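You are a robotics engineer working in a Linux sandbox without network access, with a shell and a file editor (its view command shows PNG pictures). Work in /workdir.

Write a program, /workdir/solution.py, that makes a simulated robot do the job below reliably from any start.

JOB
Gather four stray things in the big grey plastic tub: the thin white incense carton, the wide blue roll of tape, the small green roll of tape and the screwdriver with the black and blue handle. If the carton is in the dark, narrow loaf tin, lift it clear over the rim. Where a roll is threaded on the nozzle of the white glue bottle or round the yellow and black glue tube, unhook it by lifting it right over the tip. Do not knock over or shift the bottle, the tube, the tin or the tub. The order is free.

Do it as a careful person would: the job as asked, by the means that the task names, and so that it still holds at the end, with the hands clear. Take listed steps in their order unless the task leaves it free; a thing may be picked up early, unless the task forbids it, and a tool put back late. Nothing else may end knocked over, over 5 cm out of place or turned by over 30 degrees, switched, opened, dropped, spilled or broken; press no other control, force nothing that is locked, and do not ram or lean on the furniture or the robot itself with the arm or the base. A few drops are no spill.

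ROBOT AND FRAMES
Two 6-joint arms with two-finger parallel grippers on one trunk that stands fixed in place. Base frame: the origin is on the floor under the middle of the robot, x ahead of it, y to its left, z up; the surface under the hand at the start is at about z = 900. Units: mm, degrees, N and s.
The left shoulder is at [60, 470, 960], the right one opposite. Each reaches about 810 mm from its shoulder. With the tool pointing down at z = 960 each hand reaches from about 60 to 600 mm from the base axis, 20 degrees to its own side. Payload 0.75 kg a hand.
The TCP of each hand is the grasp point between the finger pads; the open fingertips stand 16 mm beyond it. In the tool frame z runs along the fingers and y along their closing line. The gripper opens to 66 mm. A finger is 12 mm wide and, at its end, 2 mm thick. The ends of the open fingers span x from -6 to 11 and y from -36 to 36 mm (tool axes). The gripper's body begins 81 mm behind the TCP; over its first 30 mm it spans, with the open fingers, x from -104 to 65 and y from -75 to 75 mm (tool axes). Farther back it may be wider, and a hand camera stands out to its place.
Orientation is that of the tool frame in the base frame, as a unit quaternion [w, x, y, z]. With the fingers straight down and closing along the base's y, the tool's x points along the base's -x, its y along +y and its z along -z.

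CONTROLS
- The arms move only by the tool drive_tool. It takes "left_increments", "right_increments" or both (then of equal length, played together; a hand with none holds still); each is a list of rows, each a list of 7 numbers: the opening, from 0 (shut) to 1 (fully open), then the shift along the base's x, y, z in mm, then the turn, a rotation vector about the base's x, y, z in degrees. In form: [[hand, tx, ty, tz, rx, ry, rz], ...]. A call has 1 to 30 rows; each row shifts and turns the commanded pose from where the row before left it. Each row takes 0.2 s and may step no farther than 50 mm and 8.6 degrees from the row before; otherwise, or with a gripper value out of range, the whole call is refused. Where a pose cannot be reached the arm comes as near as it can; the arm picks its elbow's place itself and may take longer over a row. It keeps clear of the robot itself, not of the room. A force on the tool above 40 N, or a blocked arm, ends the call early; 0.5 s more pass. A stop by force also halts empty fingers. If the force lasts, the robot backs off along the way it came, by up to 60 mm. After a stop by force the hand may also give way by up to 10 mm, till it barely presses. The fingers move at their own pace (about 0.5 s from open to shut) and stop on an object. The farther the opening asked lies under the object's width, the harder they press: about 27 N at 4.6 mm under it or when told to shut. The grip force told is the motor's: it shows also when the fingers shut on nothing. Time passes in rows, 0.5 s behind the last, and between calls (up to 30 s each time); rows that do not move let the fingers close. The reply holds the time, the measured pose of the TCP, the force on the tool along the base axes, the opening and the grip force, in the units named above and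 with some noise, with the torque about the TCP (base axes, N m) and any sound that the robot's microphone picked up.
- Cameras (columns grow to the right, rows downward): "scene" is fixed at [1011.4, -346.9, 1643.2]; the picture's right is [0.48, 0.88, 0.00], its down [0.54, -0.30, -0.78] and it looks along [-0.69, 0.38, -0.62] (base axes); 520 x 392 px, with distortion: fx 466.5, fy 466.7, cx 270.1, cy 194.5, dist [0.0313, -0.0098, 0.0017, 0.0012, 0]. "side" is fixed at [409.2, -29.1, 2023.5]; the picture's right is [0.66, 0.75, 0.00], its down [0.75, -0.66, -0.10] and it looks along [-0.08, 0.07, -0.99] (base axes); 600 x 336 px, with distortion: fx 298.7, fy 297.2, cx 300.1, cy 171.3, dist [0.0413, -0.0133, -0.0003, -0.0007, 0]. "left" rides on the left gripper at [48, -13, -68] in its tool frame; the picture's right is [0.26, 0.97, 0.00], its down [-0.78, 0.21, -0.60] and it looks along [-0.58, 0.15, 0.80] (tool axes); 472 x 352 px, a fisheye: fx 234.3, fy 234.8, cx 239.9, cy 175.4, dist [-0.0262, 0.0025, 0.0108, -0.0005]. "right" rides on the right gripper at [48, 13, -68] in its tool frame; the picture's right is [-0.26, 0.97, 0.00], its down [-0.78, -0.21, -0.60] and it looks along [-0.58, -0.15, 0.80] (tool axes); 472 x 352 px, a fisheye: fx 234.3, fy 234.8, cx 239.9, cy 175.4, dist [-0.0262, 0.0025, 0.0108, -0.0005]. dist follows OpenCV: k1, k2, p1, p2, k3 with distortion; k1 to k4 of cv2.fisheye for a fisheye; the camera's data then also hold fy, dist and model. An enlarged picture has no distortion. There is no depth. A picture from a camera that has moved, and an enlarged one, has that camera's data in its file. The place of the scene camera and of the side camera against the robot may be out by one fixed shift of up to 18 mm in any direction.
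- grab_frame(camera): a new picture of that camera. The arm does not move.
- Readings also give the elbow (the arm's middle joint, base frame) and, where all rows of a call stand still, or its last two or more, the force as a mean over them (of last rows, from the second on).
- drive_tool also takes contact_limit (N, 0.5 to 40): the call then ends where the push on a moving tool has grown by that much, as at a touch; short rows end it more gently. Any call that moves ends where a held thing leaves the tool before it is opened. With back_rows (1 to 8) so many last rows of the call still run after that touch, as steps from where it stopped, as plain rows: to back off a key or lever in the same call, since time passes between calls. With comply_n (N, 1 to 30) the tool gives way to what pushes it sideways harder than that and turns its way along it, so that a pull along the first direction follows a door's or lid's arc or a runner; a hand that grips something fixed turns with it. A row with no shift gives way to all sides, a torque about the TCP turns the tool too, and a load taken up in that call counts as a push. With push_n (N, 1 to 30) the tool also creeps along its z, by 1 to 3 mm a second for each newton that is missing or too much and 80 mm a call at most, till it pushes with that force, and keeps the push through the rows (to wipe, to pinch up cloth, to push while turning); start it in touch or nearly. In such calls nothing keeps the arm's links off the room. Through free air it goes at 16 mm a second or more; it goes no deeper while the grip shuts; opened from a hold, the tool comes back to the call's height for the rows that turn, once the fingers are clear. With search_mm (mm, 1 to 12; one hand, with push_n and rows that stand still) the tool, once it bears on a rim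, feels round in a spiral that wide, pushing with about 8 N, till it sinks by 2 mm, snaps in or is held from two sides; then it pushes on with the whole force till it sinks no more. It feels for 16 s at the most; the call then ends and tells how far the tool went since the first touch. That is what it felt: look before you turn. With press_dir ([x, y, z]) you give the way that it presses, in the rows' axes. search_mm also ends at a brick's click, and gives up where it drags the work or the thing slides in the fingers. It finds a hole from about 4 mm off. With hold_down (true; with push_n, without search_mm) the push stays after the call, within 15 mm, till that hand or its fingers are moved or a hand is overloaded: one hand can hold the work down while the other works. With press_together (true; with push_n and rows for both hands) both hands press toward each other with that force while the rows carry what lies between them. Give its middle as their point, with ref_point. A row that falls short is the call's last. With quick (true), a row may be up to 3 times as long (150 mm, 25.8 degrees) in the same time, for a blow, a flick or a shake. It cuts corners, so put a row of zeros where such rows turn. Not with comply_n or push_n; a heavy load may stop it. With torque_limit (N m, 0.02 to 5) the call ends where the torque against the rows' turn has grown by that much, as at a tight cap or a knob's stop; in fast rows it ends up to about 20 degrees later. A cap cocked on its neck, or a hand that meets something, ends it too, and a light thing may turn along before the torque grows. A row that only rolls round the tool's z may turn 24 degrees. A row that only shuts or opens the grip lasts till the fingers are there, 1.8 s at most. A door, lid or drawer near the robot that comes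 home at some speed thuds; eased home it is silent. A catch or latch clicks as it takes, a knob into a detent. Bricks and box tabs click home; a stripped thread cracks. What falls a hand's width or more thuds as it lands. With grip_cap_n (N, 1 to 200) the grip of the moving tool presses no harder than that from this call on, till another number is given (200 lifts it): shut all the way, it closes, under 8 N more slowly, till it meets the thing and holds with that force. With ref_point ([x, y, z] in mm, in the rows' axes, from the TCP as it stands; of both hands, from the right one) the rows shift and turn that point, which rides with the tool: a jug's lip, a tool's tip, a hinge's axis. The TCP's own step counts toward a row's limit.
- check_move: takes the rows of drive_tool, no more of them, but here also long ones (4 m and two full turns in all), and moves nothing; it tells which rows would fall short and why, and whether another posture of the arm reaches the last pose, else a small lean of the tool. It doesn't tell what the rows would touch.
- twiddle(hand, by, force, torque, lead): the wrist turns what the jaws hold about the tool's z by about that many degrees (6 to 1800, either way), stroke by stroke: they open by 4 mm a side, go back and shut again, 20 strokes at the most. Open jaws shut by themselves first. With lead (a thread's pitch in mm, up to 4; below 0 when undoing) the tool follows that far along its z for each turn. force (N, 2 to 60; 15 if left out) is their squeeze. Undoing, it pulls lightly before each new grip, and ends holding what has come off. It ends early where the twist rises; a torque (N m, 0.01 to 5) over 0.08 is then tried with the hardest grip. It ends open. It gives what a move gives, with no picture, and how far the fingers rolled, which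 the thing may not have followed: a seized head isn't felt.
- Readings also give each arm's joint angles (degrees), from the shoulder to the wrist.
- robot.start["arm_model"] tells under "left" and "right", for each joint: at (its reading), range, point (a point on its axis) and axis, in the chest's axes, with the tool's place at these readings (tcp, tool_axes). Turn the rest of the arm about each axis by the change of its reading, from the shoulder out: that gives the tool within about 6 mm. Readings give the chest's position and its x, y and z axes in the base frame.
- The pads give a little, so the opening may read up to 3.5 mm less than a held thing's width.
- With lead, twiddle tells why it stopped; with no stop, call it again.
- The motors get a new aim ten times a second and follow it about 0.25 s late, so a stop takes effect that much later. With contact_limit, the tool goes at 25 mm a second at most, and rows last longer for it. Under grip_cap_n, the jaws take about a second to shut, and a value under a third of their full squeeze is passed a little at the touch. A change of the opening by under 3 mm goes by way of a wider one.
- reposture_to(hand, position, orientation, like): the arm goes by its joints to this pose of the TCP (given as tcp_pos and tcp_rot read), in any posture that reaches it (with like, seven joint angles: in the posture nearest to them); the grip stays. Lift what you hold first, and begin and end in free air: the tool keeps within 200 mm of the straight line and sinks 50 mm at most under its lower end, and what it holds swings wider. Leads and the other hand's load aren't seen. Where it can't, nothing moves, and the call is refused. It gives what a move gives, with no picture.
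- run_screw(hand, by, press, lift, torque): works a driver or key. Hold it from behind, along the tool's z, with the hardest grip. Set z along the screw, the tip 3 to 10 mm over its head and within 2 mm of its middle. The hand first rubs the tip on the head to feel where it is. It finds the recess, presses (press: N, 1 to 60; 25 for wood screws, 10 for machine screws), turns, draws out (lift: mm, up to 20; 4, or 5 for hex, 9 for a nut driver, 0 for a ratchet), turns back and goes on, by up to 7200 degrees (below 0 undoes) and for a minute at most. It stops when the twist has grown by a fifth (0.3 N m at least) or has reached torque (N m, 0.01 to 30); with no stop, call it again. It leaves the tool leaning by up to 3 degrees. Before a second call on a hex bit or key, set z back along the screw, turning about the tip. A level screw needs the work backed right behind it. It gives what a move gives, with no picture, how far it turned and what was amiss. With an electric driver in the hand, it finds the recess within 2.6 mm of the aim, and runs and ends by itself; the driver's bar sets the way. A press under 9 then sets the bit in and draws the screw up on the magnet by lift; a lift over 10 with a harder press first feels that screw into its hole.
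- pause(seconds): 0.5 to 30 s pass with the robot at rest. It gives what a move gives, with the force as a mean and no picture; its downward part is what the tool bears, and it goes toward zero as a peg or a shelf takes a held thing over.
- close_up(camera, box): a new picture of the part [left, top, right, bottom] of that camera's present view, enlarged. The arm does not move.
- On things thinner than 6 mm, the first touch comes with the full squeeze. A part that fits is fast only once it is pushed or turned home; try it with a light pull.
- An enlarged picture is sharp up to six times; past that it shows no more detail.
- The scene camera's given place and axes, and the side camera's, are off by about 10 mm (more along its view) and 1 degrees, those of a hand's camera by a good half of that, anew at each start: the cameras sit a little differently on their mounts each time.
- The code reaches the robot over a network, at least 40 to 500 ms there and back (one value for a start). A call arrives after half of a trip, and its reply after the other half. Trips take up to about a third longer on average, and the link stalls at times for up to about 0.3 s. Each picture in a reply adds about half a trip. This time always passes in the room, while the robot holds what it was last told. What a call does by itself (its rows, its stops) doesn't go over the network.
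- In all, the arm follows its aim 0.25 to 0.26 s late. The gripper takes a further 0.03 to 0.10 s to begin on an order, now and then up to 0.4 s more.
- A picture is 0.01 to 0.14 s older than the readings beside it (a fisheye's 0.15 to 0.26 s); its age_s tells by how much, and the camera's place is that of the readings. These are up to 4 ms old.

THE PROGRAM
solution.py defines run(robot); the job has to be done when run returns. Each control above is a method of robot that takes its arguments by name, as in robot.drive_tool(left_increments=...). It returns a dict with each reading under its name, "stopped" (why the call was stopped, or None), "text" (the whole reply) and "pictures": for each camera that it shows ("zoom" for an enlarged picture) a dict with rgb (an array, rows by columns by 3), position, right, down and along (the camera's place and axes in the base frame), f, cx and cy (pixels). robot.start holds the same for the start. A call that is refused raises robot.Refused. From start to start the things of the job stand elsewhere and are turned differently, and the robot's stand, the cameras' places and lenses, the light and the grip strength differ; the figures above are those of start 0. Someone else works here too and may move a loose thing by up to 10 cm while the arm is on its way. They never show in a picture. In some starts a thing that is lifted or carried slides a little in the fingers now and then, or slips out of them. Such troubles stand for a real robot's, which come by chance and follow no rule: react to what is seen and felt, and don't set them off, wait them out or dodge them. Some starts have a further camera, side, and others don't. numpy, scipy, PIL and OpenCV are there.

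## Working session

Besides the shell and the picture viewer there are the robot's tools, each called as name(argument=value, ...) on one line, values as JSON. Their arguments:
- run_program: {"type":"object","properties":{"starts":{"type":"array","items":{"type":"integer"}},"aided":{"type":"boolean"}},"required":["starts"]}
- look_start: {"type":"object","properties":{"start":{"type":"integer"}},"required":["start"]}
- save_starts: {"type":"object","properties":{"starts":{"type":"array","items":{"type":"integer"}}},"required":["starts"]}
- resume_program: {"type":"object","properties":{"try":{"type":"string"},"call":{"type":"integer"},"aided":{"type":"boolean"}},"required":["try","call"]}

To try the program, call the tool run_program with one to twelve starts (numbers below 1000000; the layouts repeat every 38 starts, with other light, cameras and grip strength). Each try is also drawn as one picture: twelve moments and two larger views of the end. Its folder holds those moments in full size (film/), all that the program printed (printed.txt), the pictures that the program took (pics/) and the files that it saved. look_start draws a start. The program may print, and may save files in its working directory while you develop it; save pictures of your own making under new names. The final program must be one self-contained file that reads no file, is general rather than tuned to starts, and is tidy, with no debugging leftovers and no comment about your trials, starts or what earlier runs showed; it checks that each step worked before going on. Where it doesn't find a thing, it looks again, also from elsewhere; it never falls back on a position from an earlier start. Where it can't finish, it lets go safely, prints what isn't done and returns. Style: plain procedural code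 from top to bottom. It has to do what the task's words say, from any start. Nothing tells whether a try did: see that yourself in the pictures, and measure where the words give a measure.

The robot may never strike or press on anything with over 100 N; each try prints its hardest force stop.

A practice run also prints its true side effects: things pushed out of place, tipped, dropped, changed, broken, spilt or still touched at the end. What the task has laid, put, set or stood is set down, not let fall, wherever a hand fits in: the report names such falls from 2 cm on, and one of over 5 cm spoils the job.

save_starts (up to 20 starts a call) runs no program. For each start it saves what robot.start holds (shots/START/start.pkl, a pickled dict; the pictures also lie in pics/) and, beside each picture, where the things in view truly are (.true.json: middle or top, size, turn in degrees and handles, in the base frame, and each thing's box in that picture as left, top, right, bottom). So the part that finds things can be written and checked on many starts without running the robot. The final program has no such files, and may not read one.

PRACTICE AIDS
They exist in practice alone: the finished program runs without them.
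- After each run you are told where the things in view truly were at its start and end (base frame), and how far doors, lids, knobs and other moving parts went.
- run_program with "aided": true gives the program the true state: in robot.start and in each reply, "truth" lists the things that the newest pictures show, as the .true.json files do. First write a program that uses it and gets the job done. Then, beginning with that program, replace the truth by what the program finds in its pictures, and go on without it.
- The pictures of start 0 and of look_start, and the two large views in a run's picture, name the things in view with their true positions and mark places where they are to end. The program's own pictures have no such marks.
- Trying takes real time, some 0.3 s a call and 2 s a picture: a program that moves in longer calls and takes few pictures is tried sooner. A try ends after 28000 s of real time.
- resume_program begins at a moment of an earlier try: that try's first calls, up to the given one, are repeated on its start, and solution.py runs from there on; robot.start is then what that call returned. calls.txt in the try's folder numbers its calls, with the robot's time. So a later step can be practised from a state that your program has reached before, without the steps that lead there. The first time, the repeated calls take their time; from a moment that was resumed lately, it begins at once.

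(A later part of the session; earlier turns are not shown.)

run_program(starts=[0], aided=true)

```text
start 0: the program ran to its end; ended at 11 s after 14 calls; force stops 0; side effects: none; picture: runs/003_start0/film.png
truly, at the start (base frame, mm): incense box middle [349.0, 139.0, 911.0], turned -87.0 degrees; scrap tub middle [380.0, -100.0, 945.0], turned -90.0 degrees; insulating tape middle [454.0, -334.0, 1030.0], turned -115.0 degrees; masking tape middle [340.0, -357.0, 912.0], turned -90.0 degrees; bit screwdriver middle [572.0, 353.0, 914.0], turned 108.0 degrees; contact glue tube middle [330.0, -340.0, 975.0], turned -90.0 degrees; glue bottle middle [454.0, -334.0, 987.0], turned -115.0 degrees; loaf tin middle [365.0, 140.0, 935.0], turned 3.0 degrees; 13 amp fuse middle [527.0, -212.0, 903.0], turned -10.0 degrees; small heating element middle [655.0, 515.0, 934.0], turned 80.0 degrees
truly, at the end (base frame, mm): incense box middle [349.0, 139.0, 911.0], turned -87.0 degrees; scrap tub middle [380.0, -100.0, 945.0], turned -90.0 degrees; insulating tape middle [454.0, -334.0, 1030.0], turned -115.0 degrees; masking tape middle [340.0, -357.0, 912.0], turned -90.0 degrees; bit screwdriver middle [572.0, 353.0, 914.0], turned 108.0 degrees; contact glue tube middle [330.0, -340.0, 975.0], turned -90.0 degrees; glue bottle middle [454.0, -334.0, 987.0], turned -115.0 degrees; loaf tin middle [365.0, 140.0, 935.0], turned 3.0 degrees; 13 amp fuse middle [527.0, -212.0, 903.0], turned -10.0 degrees; impact driver middle [740.0, 334.0, 1039.0], turned -67.0 degrees; scorched heating element middle [631.0, -315.0, 914.0], turned -120.0 degrees; driver trigger middle [766.0, 343.0, 1066.0], slid to -0.0 (shut 0.0, open 8.0);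 small heating element middle [655.0, 515.0, 934.0], turned 80.0 degrees; driver chuck middle [807.0, 361.0, 1126.0], turned to -0.0 degrees (shut 0.0, open 360.0); black lead plug middle [623.0, 132.0, 943.0], turned -90.0 degrees; battery pack middle [743.0, 333.0, 934.0], turned -67.0 degrees
truly, parts that move: driver trigger slides from 0 (shut) to 8 (open) mm: -0 at the start, -0 to -0 on the way, -0 at the end; driver chuck turns from 0 (shut) to 360 (open) degrees: -0 at the start, -0 to -0 on the way, -0 at the end
arm is stretched; short by 49.0 mm and 0.0 degrees; no clear posture reaches the last pose from here)', 'truth': [{'name': 'incense box', 'centre': [349.0, 139.0, 911.0], 'size': [26.0, 14.0, 172.0], 'yaw': -87.0, 'tilt': 90, 'foot_top_z': [904.0, 918.0]}, {'name': 'scrap tub', 'centre': [380.0, -100.0, 945.0], 'size': [300.0, 250.0, 90.0], 'yaw': -90.0, 'tilt': 0, 'foot_top_z': [900.0, 990.0]}, {'name': 'insulating tape', 'centre': [454.0, -334.0, 1030.0], 'size': [62.0, 62.0, 19.0], 'yaw': -115.0, 'tilt': 0, 'foot_top_z': [1021.0, 1040.0]}, {'name': 'masking tape', 'centre': [340.0, -357.0, 912.0], 'size': [112.0, 112.0, 25.0], 'yaw': -90.0, 'tilt': 0, 'foot_top_z': [900.0, 925.0]}, {'name': 'bit screwdriver', 'centre': [572.0, 353.0, 914.0], 'size': [33.0, 33.0, 166.0], 'yaw': 108.0, 'tilt': 92, 'foot_top_z': [891.0, 938.0]}, {'name': 'contact glue tube', 'centre': [330.0, -340.0, 975.0], 'size': [48.0, 31.0, 150.0], 'yaw': -90.0, 'tilt': 0, 'foot_top_z': [900.0, 1050.0]}, {'name': 'glue bottle', 'centre': [454.0, -334.0, 987.0], 'size': [66.0, 42.0, 175.0], 'yaw': -115.0, 'tilt': 0, 'foot_top_z': [900.0, 1075.0]}, {'name': 'loaf tin', 'centre': [365.0, 140.0, 935.0], 'size': [250.0, 130.0, 70.0], 'yaw': 3.0, 'tilt': 0, 'foot_top_z': [900.0, 970.0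]}, {'name': '13 amp fuse', 'centre': [527.0, -212.0, 903.0], 'size': [6.0, 6.0, 25.0], 'yaw': -10.0, 'tilt': 90, 'foot_top_z': [899.0, 907.0]}, {'name': 'flat bit', 'centre': [547.0, -453.0, 903.0], 'size': [7.0, 6.0, 24.0], 'yaw': -50.0, 'tilt': 92, 'foot_top_z': [899.0, 906.0]}, {'name': 'impact driver', 'centre': [740.0, 334.0, 1039.0], 'size': [95.0, 223.0, 113.0], 'yaw': -67.0, 'tilt': 90, 'foot_top_z': [927.0, 1150.0]}, {'name': 'scorched heating element', 'centre': [631.0, -315.0, 914.0], 'size': [200.0, 165.0, 29.0], 'yaw': -120.0, 'tilt': 0, 'foot_top_z': [900.0, 929.0]}, {'name': 'driver trigger', 'centre': [766.0, 343.0, 1066.0], 'moves': 'slides', 'axis': [-0.92, -0.39, 0.0], 'now': -0.0, 'shut_open': [0.0, 8.0]}, {'name': 'small heating element', 'centre': [655.0, 515.0, 934.0], 'size': [200.0, 165.0, 29.0], 'yaw': 80.0, 'tilt': 4, 'foot_top_z': [911.0, 957.0]}, {'name': 'driver chuck', 'centre': [807.0, 361.0, 1126.0], 'moves': 'turns', 'axis': [0.92, 0.39, 0.07], 'pivot': [792.0, 354.0, 1125.0], 'now': -0.0, 'shut_open': [0.0, 360.0]}, {'name': 'black lead plug', 'centre': [623.0, 132.0, 943.0], 'size': [10.0, 18.0, 18.0], 'yaw': -90.0, 'tilt': 0, 'foot_top_z': [934.0, 952.0]}], 'pictures': {}}
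```

```bash
cd /workdir; ls runs/003_start0 runs/003_start0/*/; cut -c1-1500 runs/003_start0/printed.txt; cat runs/003_start0/calls.txt
```

```text
runs/003_start0:
calls.txt
film
film.png
pics
printed.txt
solution.py

runs/003_start0/film/:
00_0s.png
01_0s.png
02_5s.png
03_5s.png
04_5s.png
05_5s.png
06_10s.png
07_10s.png
08_10s.png
09_10s.png
10_11s.png
11_11s.png

runs/003_start0/pics/:
000_left.json
000_left.png
000_right.json
000_right.png
000_scene.json
000_scene.png
000_side.json
000_side.png
001_zoom.json
001_zoom.png
002_zoom.json
002_zoom.png
003_zoom.json
003_zoom.png
004_zoom.json
004_zoom.png
005_zoom.json
005_zoom.png
006_zoom.json
006_zoom.png
010_right.json
010_right.png
012_zoom.json
012_zoom.png
014_zoom.json
014_zoom.png
['stopped', 'text', 'time', 'left_tcp_pos', 'left_tcp_rot', 'left_force', 'left_moment', 'left_gripper_width', 'left_grip_force', 'left_joint angles', 'left_elbow', 'right_tcp_pos', 'right_tcp_rot', 'right_force', 'right_moment', 'right_gripper_width', 'right_grip_force', 'right_joint angles', 'right_elbow', 'chest position', 'chest axes', 'truth', 'pictures', 'arm_model'] ['Refused', '__class__', '__delattr__', '__dict__', '__dir__', '__doc__', '__eq__', '__firstlineno__', '__format__', '__ge__', '__getattr__', '__getattribute__', '__getstate__', '__gt__', '__hash__', '__init__', '__init_subclass__', '__le__', '__lt__', '__module__', '__ne__', '__new__', '__reduce__', '__reduce_ex__', '__repr__', '__setattr__', '__sizeof__', '__static_attributes__', '__str__', '__subclasshook__', '__weakref__', '_answer', '_n', 'start']
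[{'name': 'incense box', 'centre': [349.0, 139.0, 911.0], 'size': [26.0, 14.0, 172.0], 'yaw': -87.0, 'tilt': 90, 'foot_top_z': [904.0, 918.0]}, {'name': 'scrap tub', 'centre': [380.0, -100.0, 945.0], 'size': [300.0, 250.0, 90.0], 'yaw': -90.0, 'tilt': 0, 'foot_top_z': [900.0, 990.0]}, {'name': 'insulating tape', 'centre': [454.0, -334.0, 1030.0], 'size': [62.0, 62.0, 19.0], 'yaw': -115.0, 'tilt': 0, 'foot_top_z': [1021.0, 1040.0]}, {'name': 'masking tape', 'centre': [340.0, -357.0, 912.0], 'size': [112.0, 112.0, 25.0], 'yaw': -90.0, 'tilt': 0, 'foot_top_z': [900.0, 925.0]}, {'name': 'bit screwdriver', 'centre': [572.0, 353.0, 914.0], 'size': [33.0, 33.0, 166.0], 'yaw': 108.0, 'tilt': 92, 'foot_top_z': [891.0, 938.0]}, {'name': 'contact glue tube', 'centre': [330.0, -340.0, 975.0], 'size': [48.0, 31.0, 150.0], 'yaw': -90.0, 'tilt': 0, 'foot_top_z': [900.0, 1050.0]}, {'name': 'glue bottle', 'centre': [454.0, -334.0, 987.0], 'size': [66.0, 42.0, 175.0], 'yaw': -115.0, 'tilt': 0, 'foot_top_z': [900.0, 1075.0]}, {'name': 'loaf tin', 'centre': [365.0, 140.0, 935.0], 'size': [250.0, 130.0, 70.0], 'yaw': 3.0, 'tilt': 0, 'foot_top_z': [900.0, 970.0]}, {'name': '13 amp fuse', 'centre': [527.0, -212.0, 903.0], 'size': [6.0, 6.0, 25.0], 'yaw': -10.0, 'tilt': 90, 'foot_top_z': [899.0, 907.0]}, {'name': 'small heating element', 'centre': [655.0, 515.0, 934.0], 'size': [200.0, 165.0, 29.0], 'yaw': 80.0, 'tilt': 4, 'foot_top_z': [911.0, 957.0]}]
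1.1518967151641846 3.03 times; it has an f, cx and cy of its own {'zoom': {'position': array([1011.4, -346.9, 1643.2]), 'right': array([0.4802, 0.8772, 0.    ]), 'down': array([ 0.5446, -0.2981, -0.7839]), 'along': array([-0.6876,  0.3764, -0.6209]), 'f': 1413.5, 'cx': 727.7, 'cy': -106.5, 'age_s': 0.043, 'rgb': (392, 520, 3)}}
0.6872892379760742 6.06 times; it has an f, cx and cy of its own {'zoom': {'position': array([1011.4, -346.9, 1643.2]), 'right': array([0.4802, 0.8772, 0.    ]), 'down': array([ 0.5446, -0.2981, -0.7839]), 'along': array([-0.6876,  0.3764, -0.6209]), 'f': 2825.1, 'cx': 1180.3, 'cy': -423.8, 'age_s': 0.1, 'rgb': (392, 520, 3)}}
0.8755948543548584 4.37 times; it has an f, cx and cy of its own {'zoom': {'position': array([1011.4, -346.9, 1643.2]), 'right': array([0.4802, 0.8772, 0.    ]), 'down': array([ 0.5446, -0.2981, -0.7839]), 'along': array([-0.6876,  0.3764, -0.6209]), 'f': 2037.3, 'cx': -541.2, 'cy': -22.9, 'age_s': 0.09, 'rgb': (392, 520, 3)}}
0.6617691516876221 3.56 times; it has an f, cx and cy of its own {'zoom': {'position': array([1011.4, -346.9, 1643.2]), 'right': array([0.4802, 0.8772, 0.    ]), 'down': array([ 0.5446, -0.2981, -0.7839]), 'along': array([-0.6876,  0.3764, -0.6209]), 'f': 1662.6, 'cx': 64.8, 'cy': 123.0, 'age_s': 0.07, 'rgb': (392, 520, 3)}}
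0.7036378383636475 4.16 times; it has an f, cx and cy of its own {'zoom': {'position': array([ 409.2,  -29.1, 2023.5]), 'right': array([0.6603, 0.751 , 0.    ]), 'down': array([ 0.747 , -0.6567, -0.104 ]), 'along': array([-0.0781,  0.0687, -0.9946]), 'f': 1241.4, 'cx': 568.5, 'cy': -181.5, 'age_s': 0.042, 'rgb': (332, 600, 3)}}
1.0460100173950195 2.08 times; it has an f, cx and cy of its own {'zoom': {'position': array([ 203.6, -133.4, 1261.4]), 'right': array([ 0.2552,  0.9669, -0.0093]), 'down': array([ 0.778 , -0.1996,  0.5956]), 'along': array([ 0.574 , -0.1593, -0.8032]), 'f': 487.7, 'cx': 444.4, 'cy': 221.9, 'age_s': 0.17, 'rgb': (472, 472, 3)}}
1.961465835571289 time: 3.7
left_tcp_pos: [449.0, 370.7, 1190.1]
left_tcp_rot: [-0.004, 0.001, 1.0, 0.003]
left_force: [-22.5, 6.6, -20.9]
left_moment: [-0.15, -0.24, -0.09]
left_gripper_width: 66.0
left_grip_force: 0.0
left_joint angles: [14.4, 18.8, 0.0, 37.8, -0.2, 124.0, 14.2]
left_elbow: [207.9, 431.9, 1225.1]
right_tcp_pos: [398.9, -337.1, 1195.2]
right_tcp_rot: [-0.003, 0.0, 1.0, 0.002]
right_force: [-16.1, -5.1, -18.0]
right_moment: [0.18, -0.39, -0.04]
right_gripper_width: 66.0
right_grip_force: 0.0
right_joint angles: [21.2, 8.6, 0.0, 52.1, 0.4, 119.6, 21.3]
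right_elbow: [155.8, -431.9, 1248.0]
left joints allow a turn about the tool's z of: [190.0, -160.0]
right joints allow a turn about the tool's z of: [150.0, -190.0]
chest position: [0.2, 0.1, 960.0]
chest axes: [[1.0, 0.0, 0.0], [0.0, 1.0, 0.0], [0.0, 0.0, 1.0]] ['stopped', 'text', 'time', 'left_tcp_pos', 'left_tcp_rot', 'left_force', 'left_moment', 'left_gripper_width', 'left_grip_force', 'left_joint angles', 'left_elbow', 'right_tcp_pos', 'right_tcp_rot', 'right_force', 'right_moment', 'right_gripper_width', 'right_grip_force', 'right_joint angles', 'right_elbow', "left joints allow a turn about the tool's z of", "right joints allow a turn about the tool's z of", 'chest position', 'chest axes', 'truth', 'pictures'] {}
0.9697034358978271 time: 5.3
left_tcp_pos: [449.4, 370.6, 1190.7]
left_tcp_rot: [-0.004, 0.001, 1.0, 0.003]
left_force: [-21.4, 6.8, -20.8]
left_mean force: [-23.02, 6.73, -21.91]
left_moment: [-0.17, -0.31, -0.08]
left_gripper_width: 66.0
left_grip_force: 0.1
left_joint angles: [14.4, 19.0, 0.0, 37.4, -0.2, 124.2, 14.2]
left_elbow: [208.9, 432.0, 1224.0]
right_tcp_pos: [399.7, -338.4, 1195.5]
right_tcp_rot: [-0.003, 0.0, 1.0, 0.002]
right_force: [-13.2, -4.7, -14.7]
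right_mean force: [-14.95, -4.54, -14.85]
right_moment: [0.11, -0.37, -0.02]
right_gripper_width: 66.0
right_grip_force: 0.0
right_joint angles: [21.0, 8.6, 0.0, 51.9, 0.4, 119.7, 21.1]
right_elbow: [157.1, -433.0, 1248.1]
chest position: [0.2, 0.1, 960.0]
chest axes: [[1.0, 0.0, 0.0], [0.0, 1.0, 0.0], [0.0, 0.0, 1.0]] ['stopped', 'text', 'time', 'left_tcp_pos', 'left_tcp_rot', 'left_force', 'left_mean force', 'left_moment', 'left_gripper_width', 'left_grip_force', 'left_joint angles', 'left_elbow', 'right_tcp_pos', 'right_tcp_rot', 'right_force', 'right_mean force', 'right_moment', 'right_gripper_width', 'right_grip_force', 'right_joint angles', 'right_elbow', 'chest position', 'chest axes', 'truth', 'pictures']
1.5947368144989014 taken ['stopped', 'text', 'taken', 'truth', 'pictures']
1.7261757850646973 time: 8.1
left_tcp_pos: [449.5, 370.4, 1191.0]
left_tcp_rot: [-0.003, 0.001, 1.0, 0.003]
left_force: [-16.7, 5.6, -14.8]
left_moment: [-0.11, -0.26, -0.1]
left_gripper_width: 66.0
left_grip_force: 0.0
left_joint angles: [14.5, 19.1, 0.0, 37.2, -0.2, 124.2, 14.2]
left_elbow: [208.9, 432.0, 1224.0]
right_tcp_pos: [405.2, -336.3, 1136.9]
right_tcp_rot: [-0.016, 0.0, 1.0, -0.003]
right_force: [18.5, 7.3, 11.5]
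right_moment: [-0.15, 0.42, 0.0]
right_gripper_width: 66.0
right_grip_force: 0.2
right_joint angles: [21.0, 5.6, 0.0, 68.2, 0.4, 108.1, 21.1]
right_elbow: [143.0, -438.2, 1253.0]
right joints allow a turn about the tool's z of: [150.0, -190.0]
chest position: [0.2, 0.1, 960.0]
chest axes: [[1.0, 0.0, 0.0], [0.0, 1.0, 0.0], [0.0, 0.0, 1.0]] ['stopped', 'text', 'time', 'left_tcp_pos', 'left_tcp_rot', 'left_force', 'left_moment', 'left_gripper_width', 'left_grip_force', 'left_joint angles', 'left_elbow', 'right_tcp_pos', 'right_tcp_rot', 'right_force', 'right_moment', 'right_gripper_width', 'right_grip_force', 'right_joint angles', 'right_elbow', "right joints allow a turn about the tool's z of", 'chest position', 'chest axes', 'truth', 'pictures'] []
2.11 times; it has an f, cx and cy of its own {'zoom': {'position': array([ 359.7, -323.5, 1206.8]), 'right': array([ 0.2558,  0.9666, -0.0142]), 'down': array([ 0.794 , -0.2017,  0.5736]), 'along': array([ 0.5515, -0.158 , -0.8191]), 'f': 494.9, 'cx': 235.6, 'cy': 236.9, 'age_s': 0.162, 'rgb': (472, 472, 3)}}
1.498300552368164 time: 10.2
left_tcp_pos: [449.6, 370.3, 1191.1]
left_tcp_rot: [-0.003, 0.001, 1.0, 0.003]
left_force: [-14.1, 4.6, -13.0]
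left_mean force: [-15.82, 4.6, -13.89]
left_moment: [-0.11, -0.2, -0.08]
left_gripper_width: 66.0
left_grip_force: 0.1
left_joint angles: [14.5, 19.1, 0.0, 37.2, -0.2, 124.3, 14.2]
left_elbow: [209.0, 431.1, 1224.0]
right_tcp_pos: [405.0, -336.6, 1136.7]
right_tcp_rot: [-0.016, 0.001, 1.0, -0.003]
right_force: [14.3, 5.2, 8.5]
right_mean force: [16.38, 5.66, 9.25]
right_moment: [-0.01, 0.17, 0.05]
right_gripper_width: 0.0
right_grip_force: 20.6
right_joint angles: [21.0, 5.5, 0.0, 68.3, 0.3, 108.0, 21.1]
right_elbow: [141.9, -438.0, 1253.0]
right joints allow a turn about the tool's z of: [150.0, -190.0]
chest position: [0.2, 0.1, 960.0]
chest axes: [[1.0, 0.0, 0.0], [0.0, 1.0, 0.0], [0.0, 0.0, 1.0]] ['stopped', 'text', 'time', 'left_tcp_pos', 'left_tcp_rot', 'left_force', 'left_mean force', 'left_moment', 'left_gripper_width', 'left_grip_force', 'left_joint angles', 'left_elbow', 'right_tcp_pos', 'right_tcp_rot', 'right_force', 'right_mean force', 'right_moment', 'right_gripper_width', 'right_grip_force', 'right_joint angles', 'right_elbow', "right joints allow a turn about the tool's z of", 'chest position', 'chest axes', 'truth', 'pictures'] []
0.3586723804473877 {'stopped': None, 'text': 'left hand would fall short: row 1, 2, 3 (row 1: the arm is stretched; short by 49.0 mm and 0.0 degrees; no clear posture reaches the last pose from here)', 'left hand would fall short': 'row 1, 2, 3 (row 1: the arm is stretched; short by 49.0 mm and 0.0 degrees; no clear posture reaches the last pose from here)', 'truth': [{'name': 'incense box', 'centre': [349.0, 139.0, 911.0], 'size': [26.0, 14.0, 172.0], 'yaw': -87.0, 'tilt': 90, 'foot_top_z': [904.0, 918.0]}, {'name': 'scrap tub', 'centre': [380.0, -100.0, 945.0], 'size': [300.0, 250.0, 90.0], 'yaw': -90.0, 'tilt': 0, 'foot_top_z':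 [900.0, 990.0]}, {'name': 'insulating tape', 'centre': [454.0, -334.0, 1030.0], 'size': [62.0, 62.0, 19.0], 'yaw': -115.0, 'tilt': 0, 'foot_top_z': [1021.0, 1040.0]}, {'name': 'masking tape', 'centre': [340.0, -357.0, 912.0], 'size': [112.0, 112.0, 25.0], 'yaw': -90.0, 'tilt': 0, 'foot_top_z': [900.0, 925.0]}, {'name': 'bit screwdriver', 'centre': [572.0, 353.0, 914.0], 'size': [33.0, 33.0, 166.0], 'yaw': 108.0, 'tilt': 92, 'foot_top_z': [891.0, 938.0]}, {'name': 'contact glue tube', 'centre': [330.0, -340.0, 975.0], 'size': [48.0, 31.0, 150.0], 'yaw': -90.0, 'tilt': 0, 'foot_top_z': [900.0, 1050.0]}, {'name': 'glue bottle', 'centre': [454.0, -334.0, 987.0], 'size': [66.0, 42.0, 175.0], 'yaw': -115.0, 'tilt': 0, 'foot_top_z': [900.0, 1075.0]}, {'name': 'loaf tin', 'centre': [365.0, 140.0, 935.0], 'size': [250.0, 130.0, 70.0], 'yaw': 3.0, 'tilt': 0, 
1 0.1 s close_up
2 0.3 s close_up
3 0.5 s close_up
4 0.6 s close_up
5 0.8 s close_up
6 1.0 s close_up
7 3.7 s drive_tool
8 5.3 s pause
9 5.5 s grab_frame
10 8.1 s drive_tool
11 8.3 s close_up
12 10.2 s drive_tool
13 10.3 s close_up
14 10.5 s check_move
```

View /workdir/runs/003_start0/film.png

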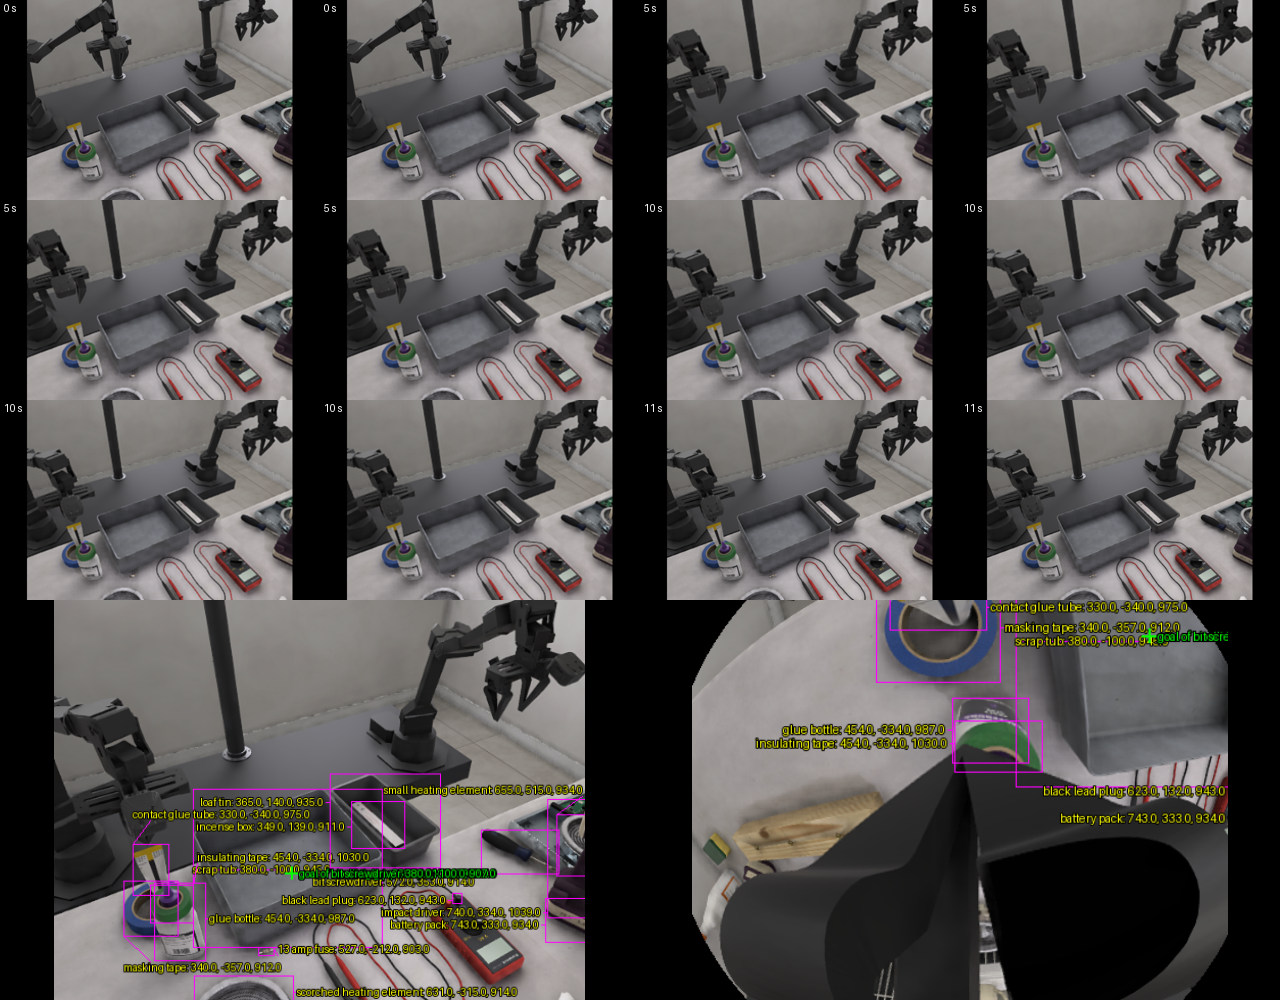

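```bash
cd /workdir; cat > dev/sheet.py <<'EOF'
import cv2,numpy as np,sys
def sheet(ims,n):
    h=max(i.shape[0] for i in ims); w=max(i.shape[1] for i in ims)
    ims=[np.pad(i,((0,h-i.shape[0]),(0,w-i.shape[1]),(0,0))) for i in ims]
    while len(ims)%n: ims.append(ims[0]*0)
    return np.vstack([np.hstack(ims[i:i+n]) for i in range(0,len(ims),n)])
if __name__=='__main__':
    ims=[]
    for f in sys.argv[3:]:
        i=cv2.imread(f); cv2.putText(i,'/'.join(f.split('/')[-3::2])[:-4],(3,12),0,0.45,(0,255,255),1); ims.append(i)
    cv2.imwrite(sys.argv[1],sheet(ims,int(sys.argv[2])))
EOF
python3 dev/sheet.py view/a.png 3 runs/003_start0/pics/0{01,02,03,04,05,06,12,14}_zoom.png runs/003_start0/pics/010_right.png
```

```text
(no output)
```

View /workdir/view/a.png

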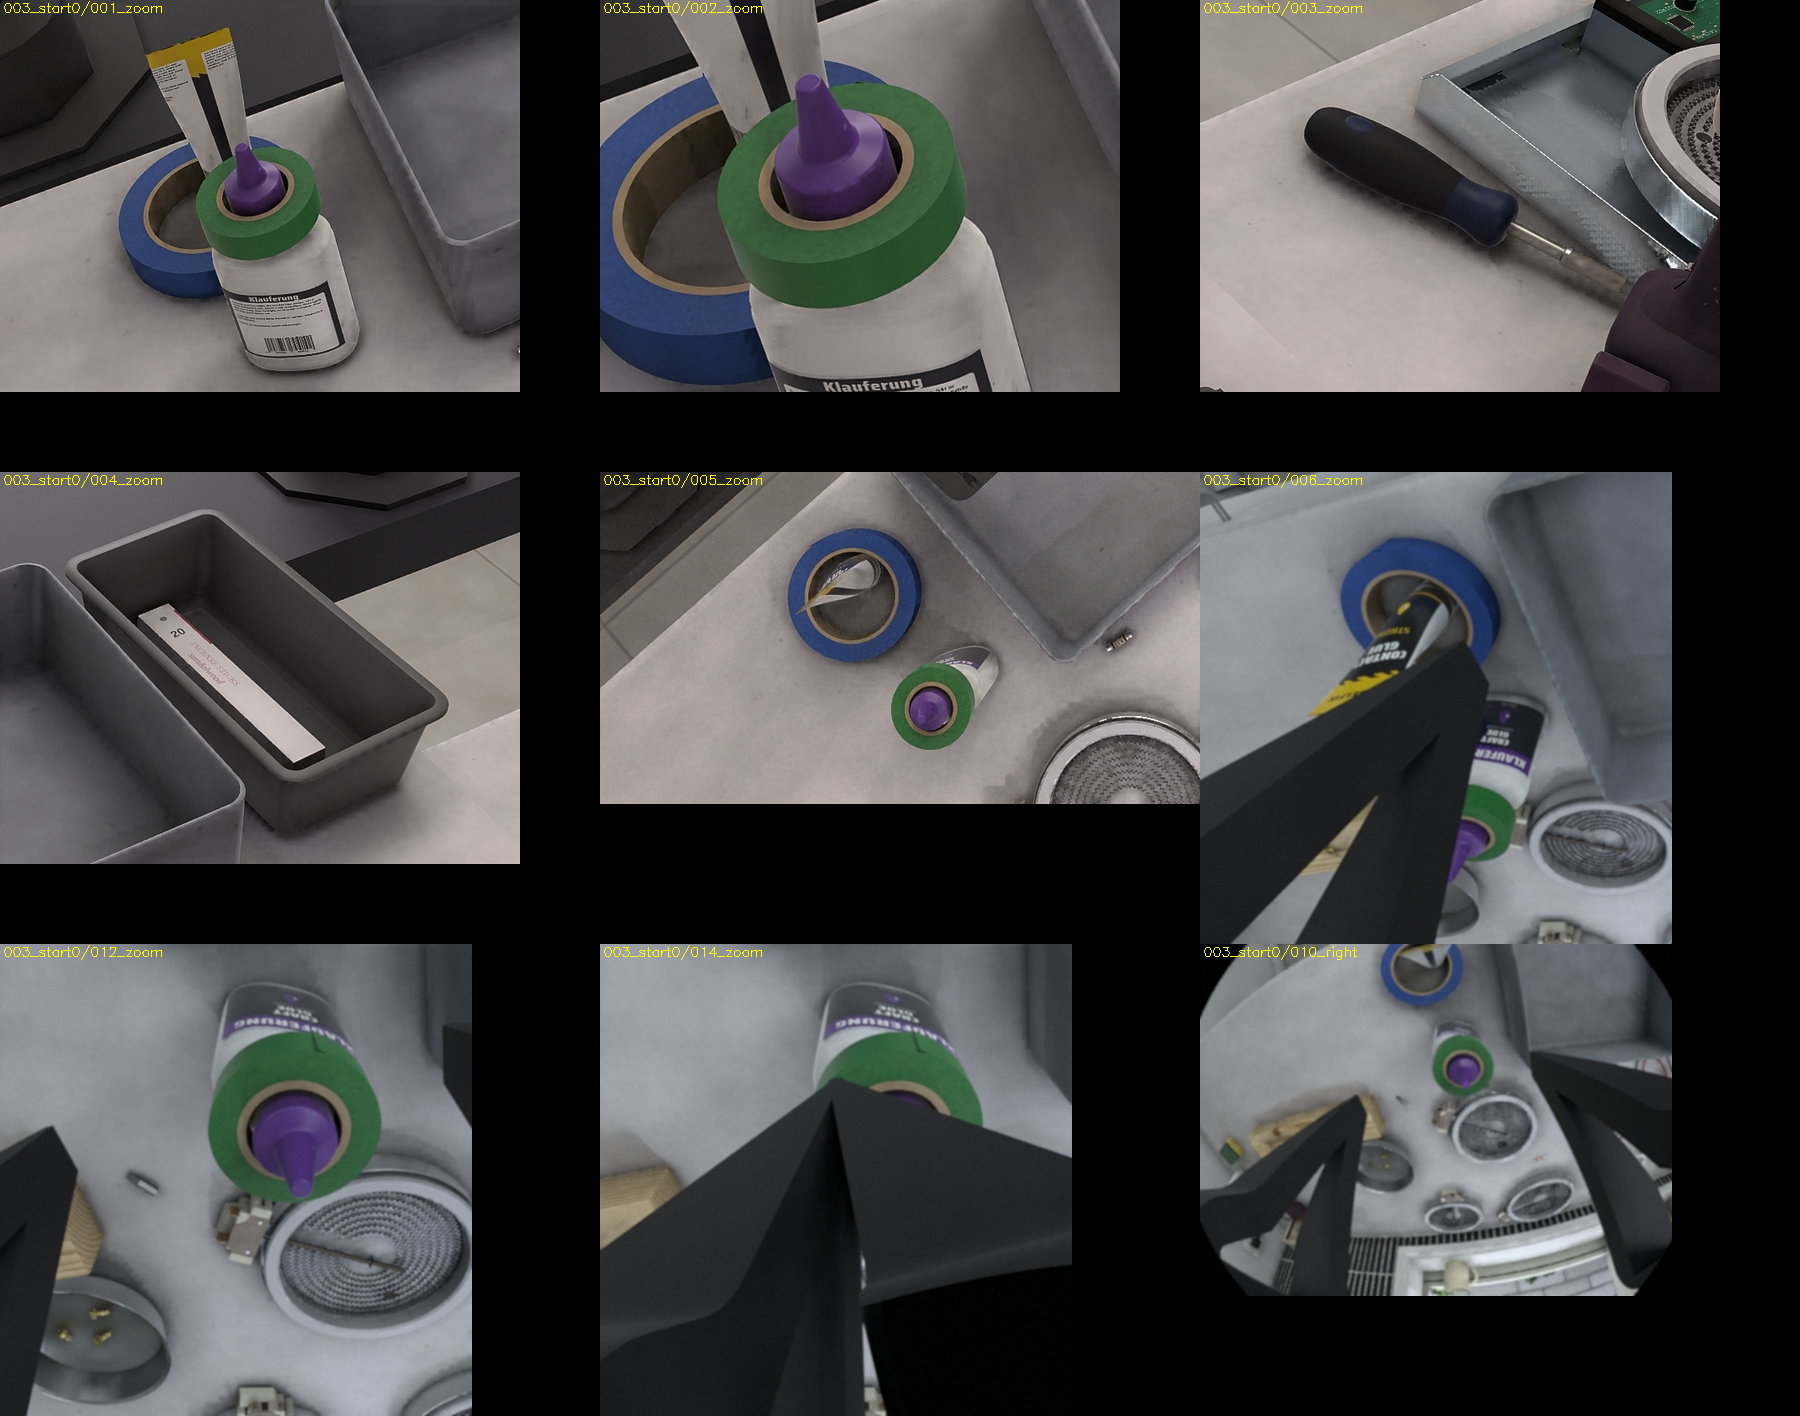

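```bash
cd /workdir; cat > dev/lib0.py <<'EOF'
import numpy as np, time, pickle, cv2
from scipy.spatial.transform import Rotation as Rot
np.set_printoptions(precision=2, suppress=True, linewidth=200)
def qmat(q): return Rot.from_quat([q[1],q[2],q[3],q[0]]).as_matrix()
DOWN=np.diag([-1.,1,-1])
def ori(yaw,tilt=0,roll=0):
    return Rot.from_euler('z',yaw,degrees=True).as_matrix()@Rot.from_euler('y',-tilt,degrees=True).as_matrix()@Rot.from_euler('x',roll,degrees=True).as_matrix()@DOWN
class Rig:
    def __init__(s,robot):
        s.r=robot; s.last=robot.start; s.log=[dict(kind='start',reply=robot.start)]
        s.p={h:np.array(robot.start[h+'_tcp_pos'],float) for h in('left','right')}
        s.R={h:qmat(robot.start[h+'_tcp_rot']) for h in('left','right')}
        s.g={'left':1.,'right':1.}
    def go(s,h,p=None,R=None,g=None,step=25,still=0,show=True,**kw):
        p=s.p[h] if p is None else np.array(p,float); R=s.R[h] if R is None else R
        if g is not None: s.g[h]=g
        rv=Rot.from_matrix(R@s.R[h].T).as_rotvec(degrees=True); d=p-s.p[h]
        n=int(max(1,np.ceil(np.linalg.norm(d)/step),np.ceil(np.linalg.norm(rv)/6)))
        rows=[[s.g[h],*map(float,d/n),*map(float,rv/n)]]*n+[[s.g[h],0,0,0,0,0,0]]*still
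        for i in range(0,len(rows),30):
            s.last=s.r.drive_tool(**{h+'_increments':rows[i:i+30]},**kw)
        s.p[h]=p; s.R[h]=R
        s.log.append(dict(kind='go',h=h,p=p,R=R,g=s.g[h],reply=s.last))
        if show: s.show(h)
        return s.last
    def show(s,h):
        r=s.last
        e=np.array(r[h+'_tcp_pos'])-s.p[h]; er=Rot.from_matrix(qmat(r[h+'_tcp_rot'])@s.R[h].T).as_rotvec(degrees=True)
        print(f"t={r['time']:.1f}",h[0],'cmd',s.p[h],'err',e,'rot',er,'F',r[h+'_force'],'w',r[h+'_gripper_width'],r[h+'_grip_force'],'q',r[h+'_joint angles'],r['stopped'] or '')
    def pause(s,h,t):
        s.last=s.r.pause(seconds=t); s.log.append(dict(kind='pause',h=h,p=s.p[h],R=s.R[h],reply=s.last)); s.show(h)
    def pic(s,c,box=None,tag=''):
        r=s.r.grab_frame(camera=c) if box is None else s.r.close_up(camera=c,box=[int(b) for b in box])
        p=list(r['pictures'].values())[0]
        s.log.append(dict(kind='pic',cam=c,box=box,pic=p,reply=s.last,tag=tag,truth=r.get('truth')))
        return p
    def save(s): pickle.dump(s.log,open('log.pkl','wb'))
def proj(c,P):
    P=np.asarray(P,float)-c['position']; X=np.stack([P@c['right'],P@c['down'],P@c['along']],-1)
    return np.stack([c['f']*X[...,0]/X[...,2]+c['cx'],c['f']*X[...,1]/X[...,2]+c['cy']],-1)
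EOF
cat dev/lib0.py - > solution.py <<'EOF'
def run(robot):
    g=Rig(robot); h='right'
    sc=robot.start['pictures']['scene']; sd=robot.start['pictures']['side']
    def look(w=70):
        for c,n in ((sc,'scene'),(sd,'side')):
            u=proj(c,g.p[h]+g.R[h]@[-15,0,-70]); ww=w*c['f']/466*(1 if n=='scene' else 1.1)
            g.pic(n,[u[0]-ww*1.3,u[1]-ww,u[0]+ww*1.3,u[1]+ww])
    P=np.array([400,-130,1130.])
    g.go(h,P,ori(0)); g.pause(h,1); g.pause(h,2); g.pause(h,4)
    for ax in range(3):
        for d in (1,1,1,2,2,5,-1,-1,-1,-2,-2,-5):
            g.go(h,g.p[h]+np.eye(3)[ax]*d)
    print('descend')
    for i in range(4): g.go(h,g.p[h]+[0,0,-10],step=5)
    for i in range(4): g.go(h,g.p[h]+[0,0,10],step=5)
    g.go(h,P,ori(-29)); look()
    g.go(h,g=0.4,still=3); look()
    g.go(h,g=0,still=3); look()
    g.go(h,P,ori(61),g=1); look()
    g.go(h,P,ori(151),g=1); look()
    g.go(h,P,ori(61),g=1)
    g.go(h,[400,-170,1130],ori(61,80)); look()
    g.go(h,g=0.4,still=3); look()
    g.go(h,R=ori(61,80)@Rot.from_euler('z',90,degrees=True).as_matrix(),g=1); look()
    g.go(h,R=ori(61,80)@Rot.from_euler('z',150,degrees=True).as_matrix(),g=1); look()
    g.save()
EOF
```

```text
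(no output)
```

run_program(starts=[0], aided=true)

```text
start 0: the program ran to its end; ended at 81 s after 76 calls; force stops 0; side effects: none; picture: runs/004_start0/film.png
truly, at the start (base frame, mm): incense box middle [349.0, 139.0, 911.0], turned -87.0 degrees; scrap tub middle [380.0, -100.0, 945.0], turned -90.0 degrees; insulating tape middle [454.0, -334.0, 1030.0], turned -115.0 degrees; masking tape middle [340.0, -357.0, 912.0], turned -90.0 degrees; bit screwdriver middle [572.0, 353.0, 914.0], turned 108.0 degrees; contact glue tube middle [330.0, -340.0, 975.0], turned -90.0 degrees; glue bottle middle [454.0, -334.0, 987.0], turned -115.0 degrees; loaf tin middle [365.0, 140.0, 935.0], turned 3.0 degrees; 13 amp fuse middle [527.0, -212.0, 903.0], turned -10.0 degrees; small heating element middle [655.0, 515.0, 934.0], turned 80.0 degrees
truly, at the end (base frame, mm): incense box middle [349.0, 139.0, 911.0], turned -87.0 degrees; scrap tub middle [380.0, -100.0, 945.0], turned -90.0 degrees; insulating tape middle [454.0, -334.0, 1030.0], turned -115.0 degrees; masking tape middle [340.0, -357.0, 912.0], turned -90.0 degrees; bit screwdriver middle [572.0, 353.0, 914.0], turned 108.0 degrees; contact glue tube middle [330.0, -340.0, 975.0], turned -90.0 degrees; glue bottle middle [454.0, -334.0, 987.0], turned -115.0 degrees; loaf tin middle [365.0, 140.0, 935.0], turned 3.0 degrees; 13 amp fuse middle [527.0, -212.0, 903.0], turned -10.0 degrees; black test probe middle [667.0, -134.0, 907.0], turned -90.0 degrees; red test probe middle [667.0, -110.0, 907.0], turned -90.0 degrees; scorched heating element middle [631.0, -315.0, 914.0], turned -120.0 degrees; black test lead middle [607.0, 2.0, 905.0]; red test lead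 middle [642.0, 2.0, 905.0]; top tool drawer middle [479.0, -91.0, 756.0], slid to 0.0 (shut 0.0, open 420.0); red lead plug middle [623.0, 108.0, 943.0], turned -90.0 degrees
truly, parts that move: top tool drawer slides from 0 (shut) to 420 (open) mm: 0 at the start, 0 to 0 on the way, 0 at the end
d [ 400. -130. 1100.] err [ -4.1   0.6 -16.3] rot [-0.69  1.15 -0.23] F [21.3, 22.3, 12.3] w 66.0 0.0 q [45.3, 28.7, 0.0, 44.1, 0.3, 108.5, 45.6] 
t=45.6 r cmd [ 400. -130. 1090.] err [ -4.9  -0.2 -15.7] rot [-0.69  1.03 -0.23] F [21.4, 20.7, 12.2] w 66.0 0.1 q [45.3, 27.5, 0.0, 48.0, 0.3, 105.8, 45.6] 
t=46.6 r cmd [ 400. -130. 1100.] err [ -6.   -1.3 -15.1] rot [-0.34  0.69 -0.23] F [-4.9, -5.4, -11.1] w 66.0 0.0 q [45.3, 27.4, 0.0, 46.0, 0.3, 107.4, 45.6] 
t=47.7 r cmd [ 400. -130. 1110.] err [-7.9 -3.1 -2.8] rot [ 0.57 -0.34 -0.23] F [-17.3, -17.4, -14.8] w 66.0 0.0 q [45.3, 27.3, 0.0, 41.7, 0.3, 110.4, 45.5] 
t=48.7 r cmd [ 400. -130. 1120.] err [-7.8 -2.8 -1.1] rot [ 0.69 -0.46 -0.11] F [-19.6, -19.8, -16.1] w 66.0 0.0 q [45.3, 29.2, 0.0, 36.1, 0.3, 114.0, 45.5] 
t=49.9 r cmd [ 400. -130. 1130.] err [-7.9 -2.8 -1.1] rot [ 0.69 -0.46 -0.11] F [-18.5, -18.6, -17.6] w 66.0 0.0 q [45.3, 31.5, 0.0, 29.8, 0.2, 117.9, 45.5] 
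t=51.8 r cmd [ 400. -130. 1130.] err [-5.8 -3.3 -3.1] rot [-0.28 -0.64  0.29] F [9.8, 8.7, 10.3] w 66.0 0.1 q [45.4, 32.3, 0.0, 28.7, -0.6, 118.6, 73.8] 
t=53.8 r cmd [ 400. -130. 1130.] err [-6.8 -3.  -0.4] rot [ 0.05 -0.72  0.29] F [-1.7, -2.1, 0.9] w 26.0 0.0 q [45.5, 32.4, 0.0, 28.1, -0.5, 119.0, 74.0] 
t=55.8 r cmd [ 400. -130. 1130.] err [-5.5 -2.  -6.1] rot [-0.25 -0.53  0.18] F [8.9, 8.3, 7.3] w 0.0 20.8 q [45.5, 32.5, 0.0, 29.2, -0.6, 118.3, 74.0] 
t=59.8 r cmd [ 400. -130. 1130.] err [-7.1 -0.8 -6.7] rot [ 0.29  1.77 -0.07] F [10.5, 10.8, 11.5] w 66.0 0.0 q [44.9, 34.3, 0.0, 25.9, 1.7, 120.9, -15.2] 
t=63.8 r cmd [ 400. -130. 1130.] err [-4.4 -2.  -4.1] rot [-0.57  1.45 -0.43] F [3.8, 3.0, 3.0] w 66.0 0.0 q [44.9, 38.0, 0.0, 18.4, 0.7, 125.0, -105.3] 
t=67.8 r cmd [ 400. -130. 1130.] err [ -3.7   1.7 -17.1] rot [-0.65  2.68  0.34] F [13.3, 14.2, 6.8] w 66.0 0.0 q [44.9, 36.3, 0.0, 24.6, 1.6, 121.5, -15.8] 
t=71.3 r cmd [ 400. -170. 1130.] err [-4.8 -1.  -7.5] rot [-0.41  1.13  1.32] F [10.7, 8.6, 2.0] w 66.0 0.1 q [27.1, -12.4, 0.0, 123.0, 100.4, 35.3, -109.6] 
t=73.4 r cmd [ 400. -170. 1130.] err [-4.5 -2.1 -7.5] rot [-0.41  1.13  1.32] F [8.9, 7.4, -0.6] w 26.0 0.0 q [26.9, -12.4, 0.0, 123.1, 100.4, 35.5, -109.6] 
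t=77.4 r cmd [ 400. -170. 1130.] err [-3.7 -3.1 -8.2] rot [-0.22  0.42 -0.81] F [14.1, 4.8, 0.7] w 66.0 0.0 q [27.9, -13.1, 0.0, 124.1, 103.9, 32.9, -22.7] 
t=80.6 r cmd [ 400. -170. 1130.] err [ -5.   -3.7 -12.4] rot [-1.58  1.14 -1.24] F [8.7, 1.3, -3.0] w 66.0 0.1 q [28.3, -13.4, 0.0, 124.2, 101.5, 31.4, 39.6]
```

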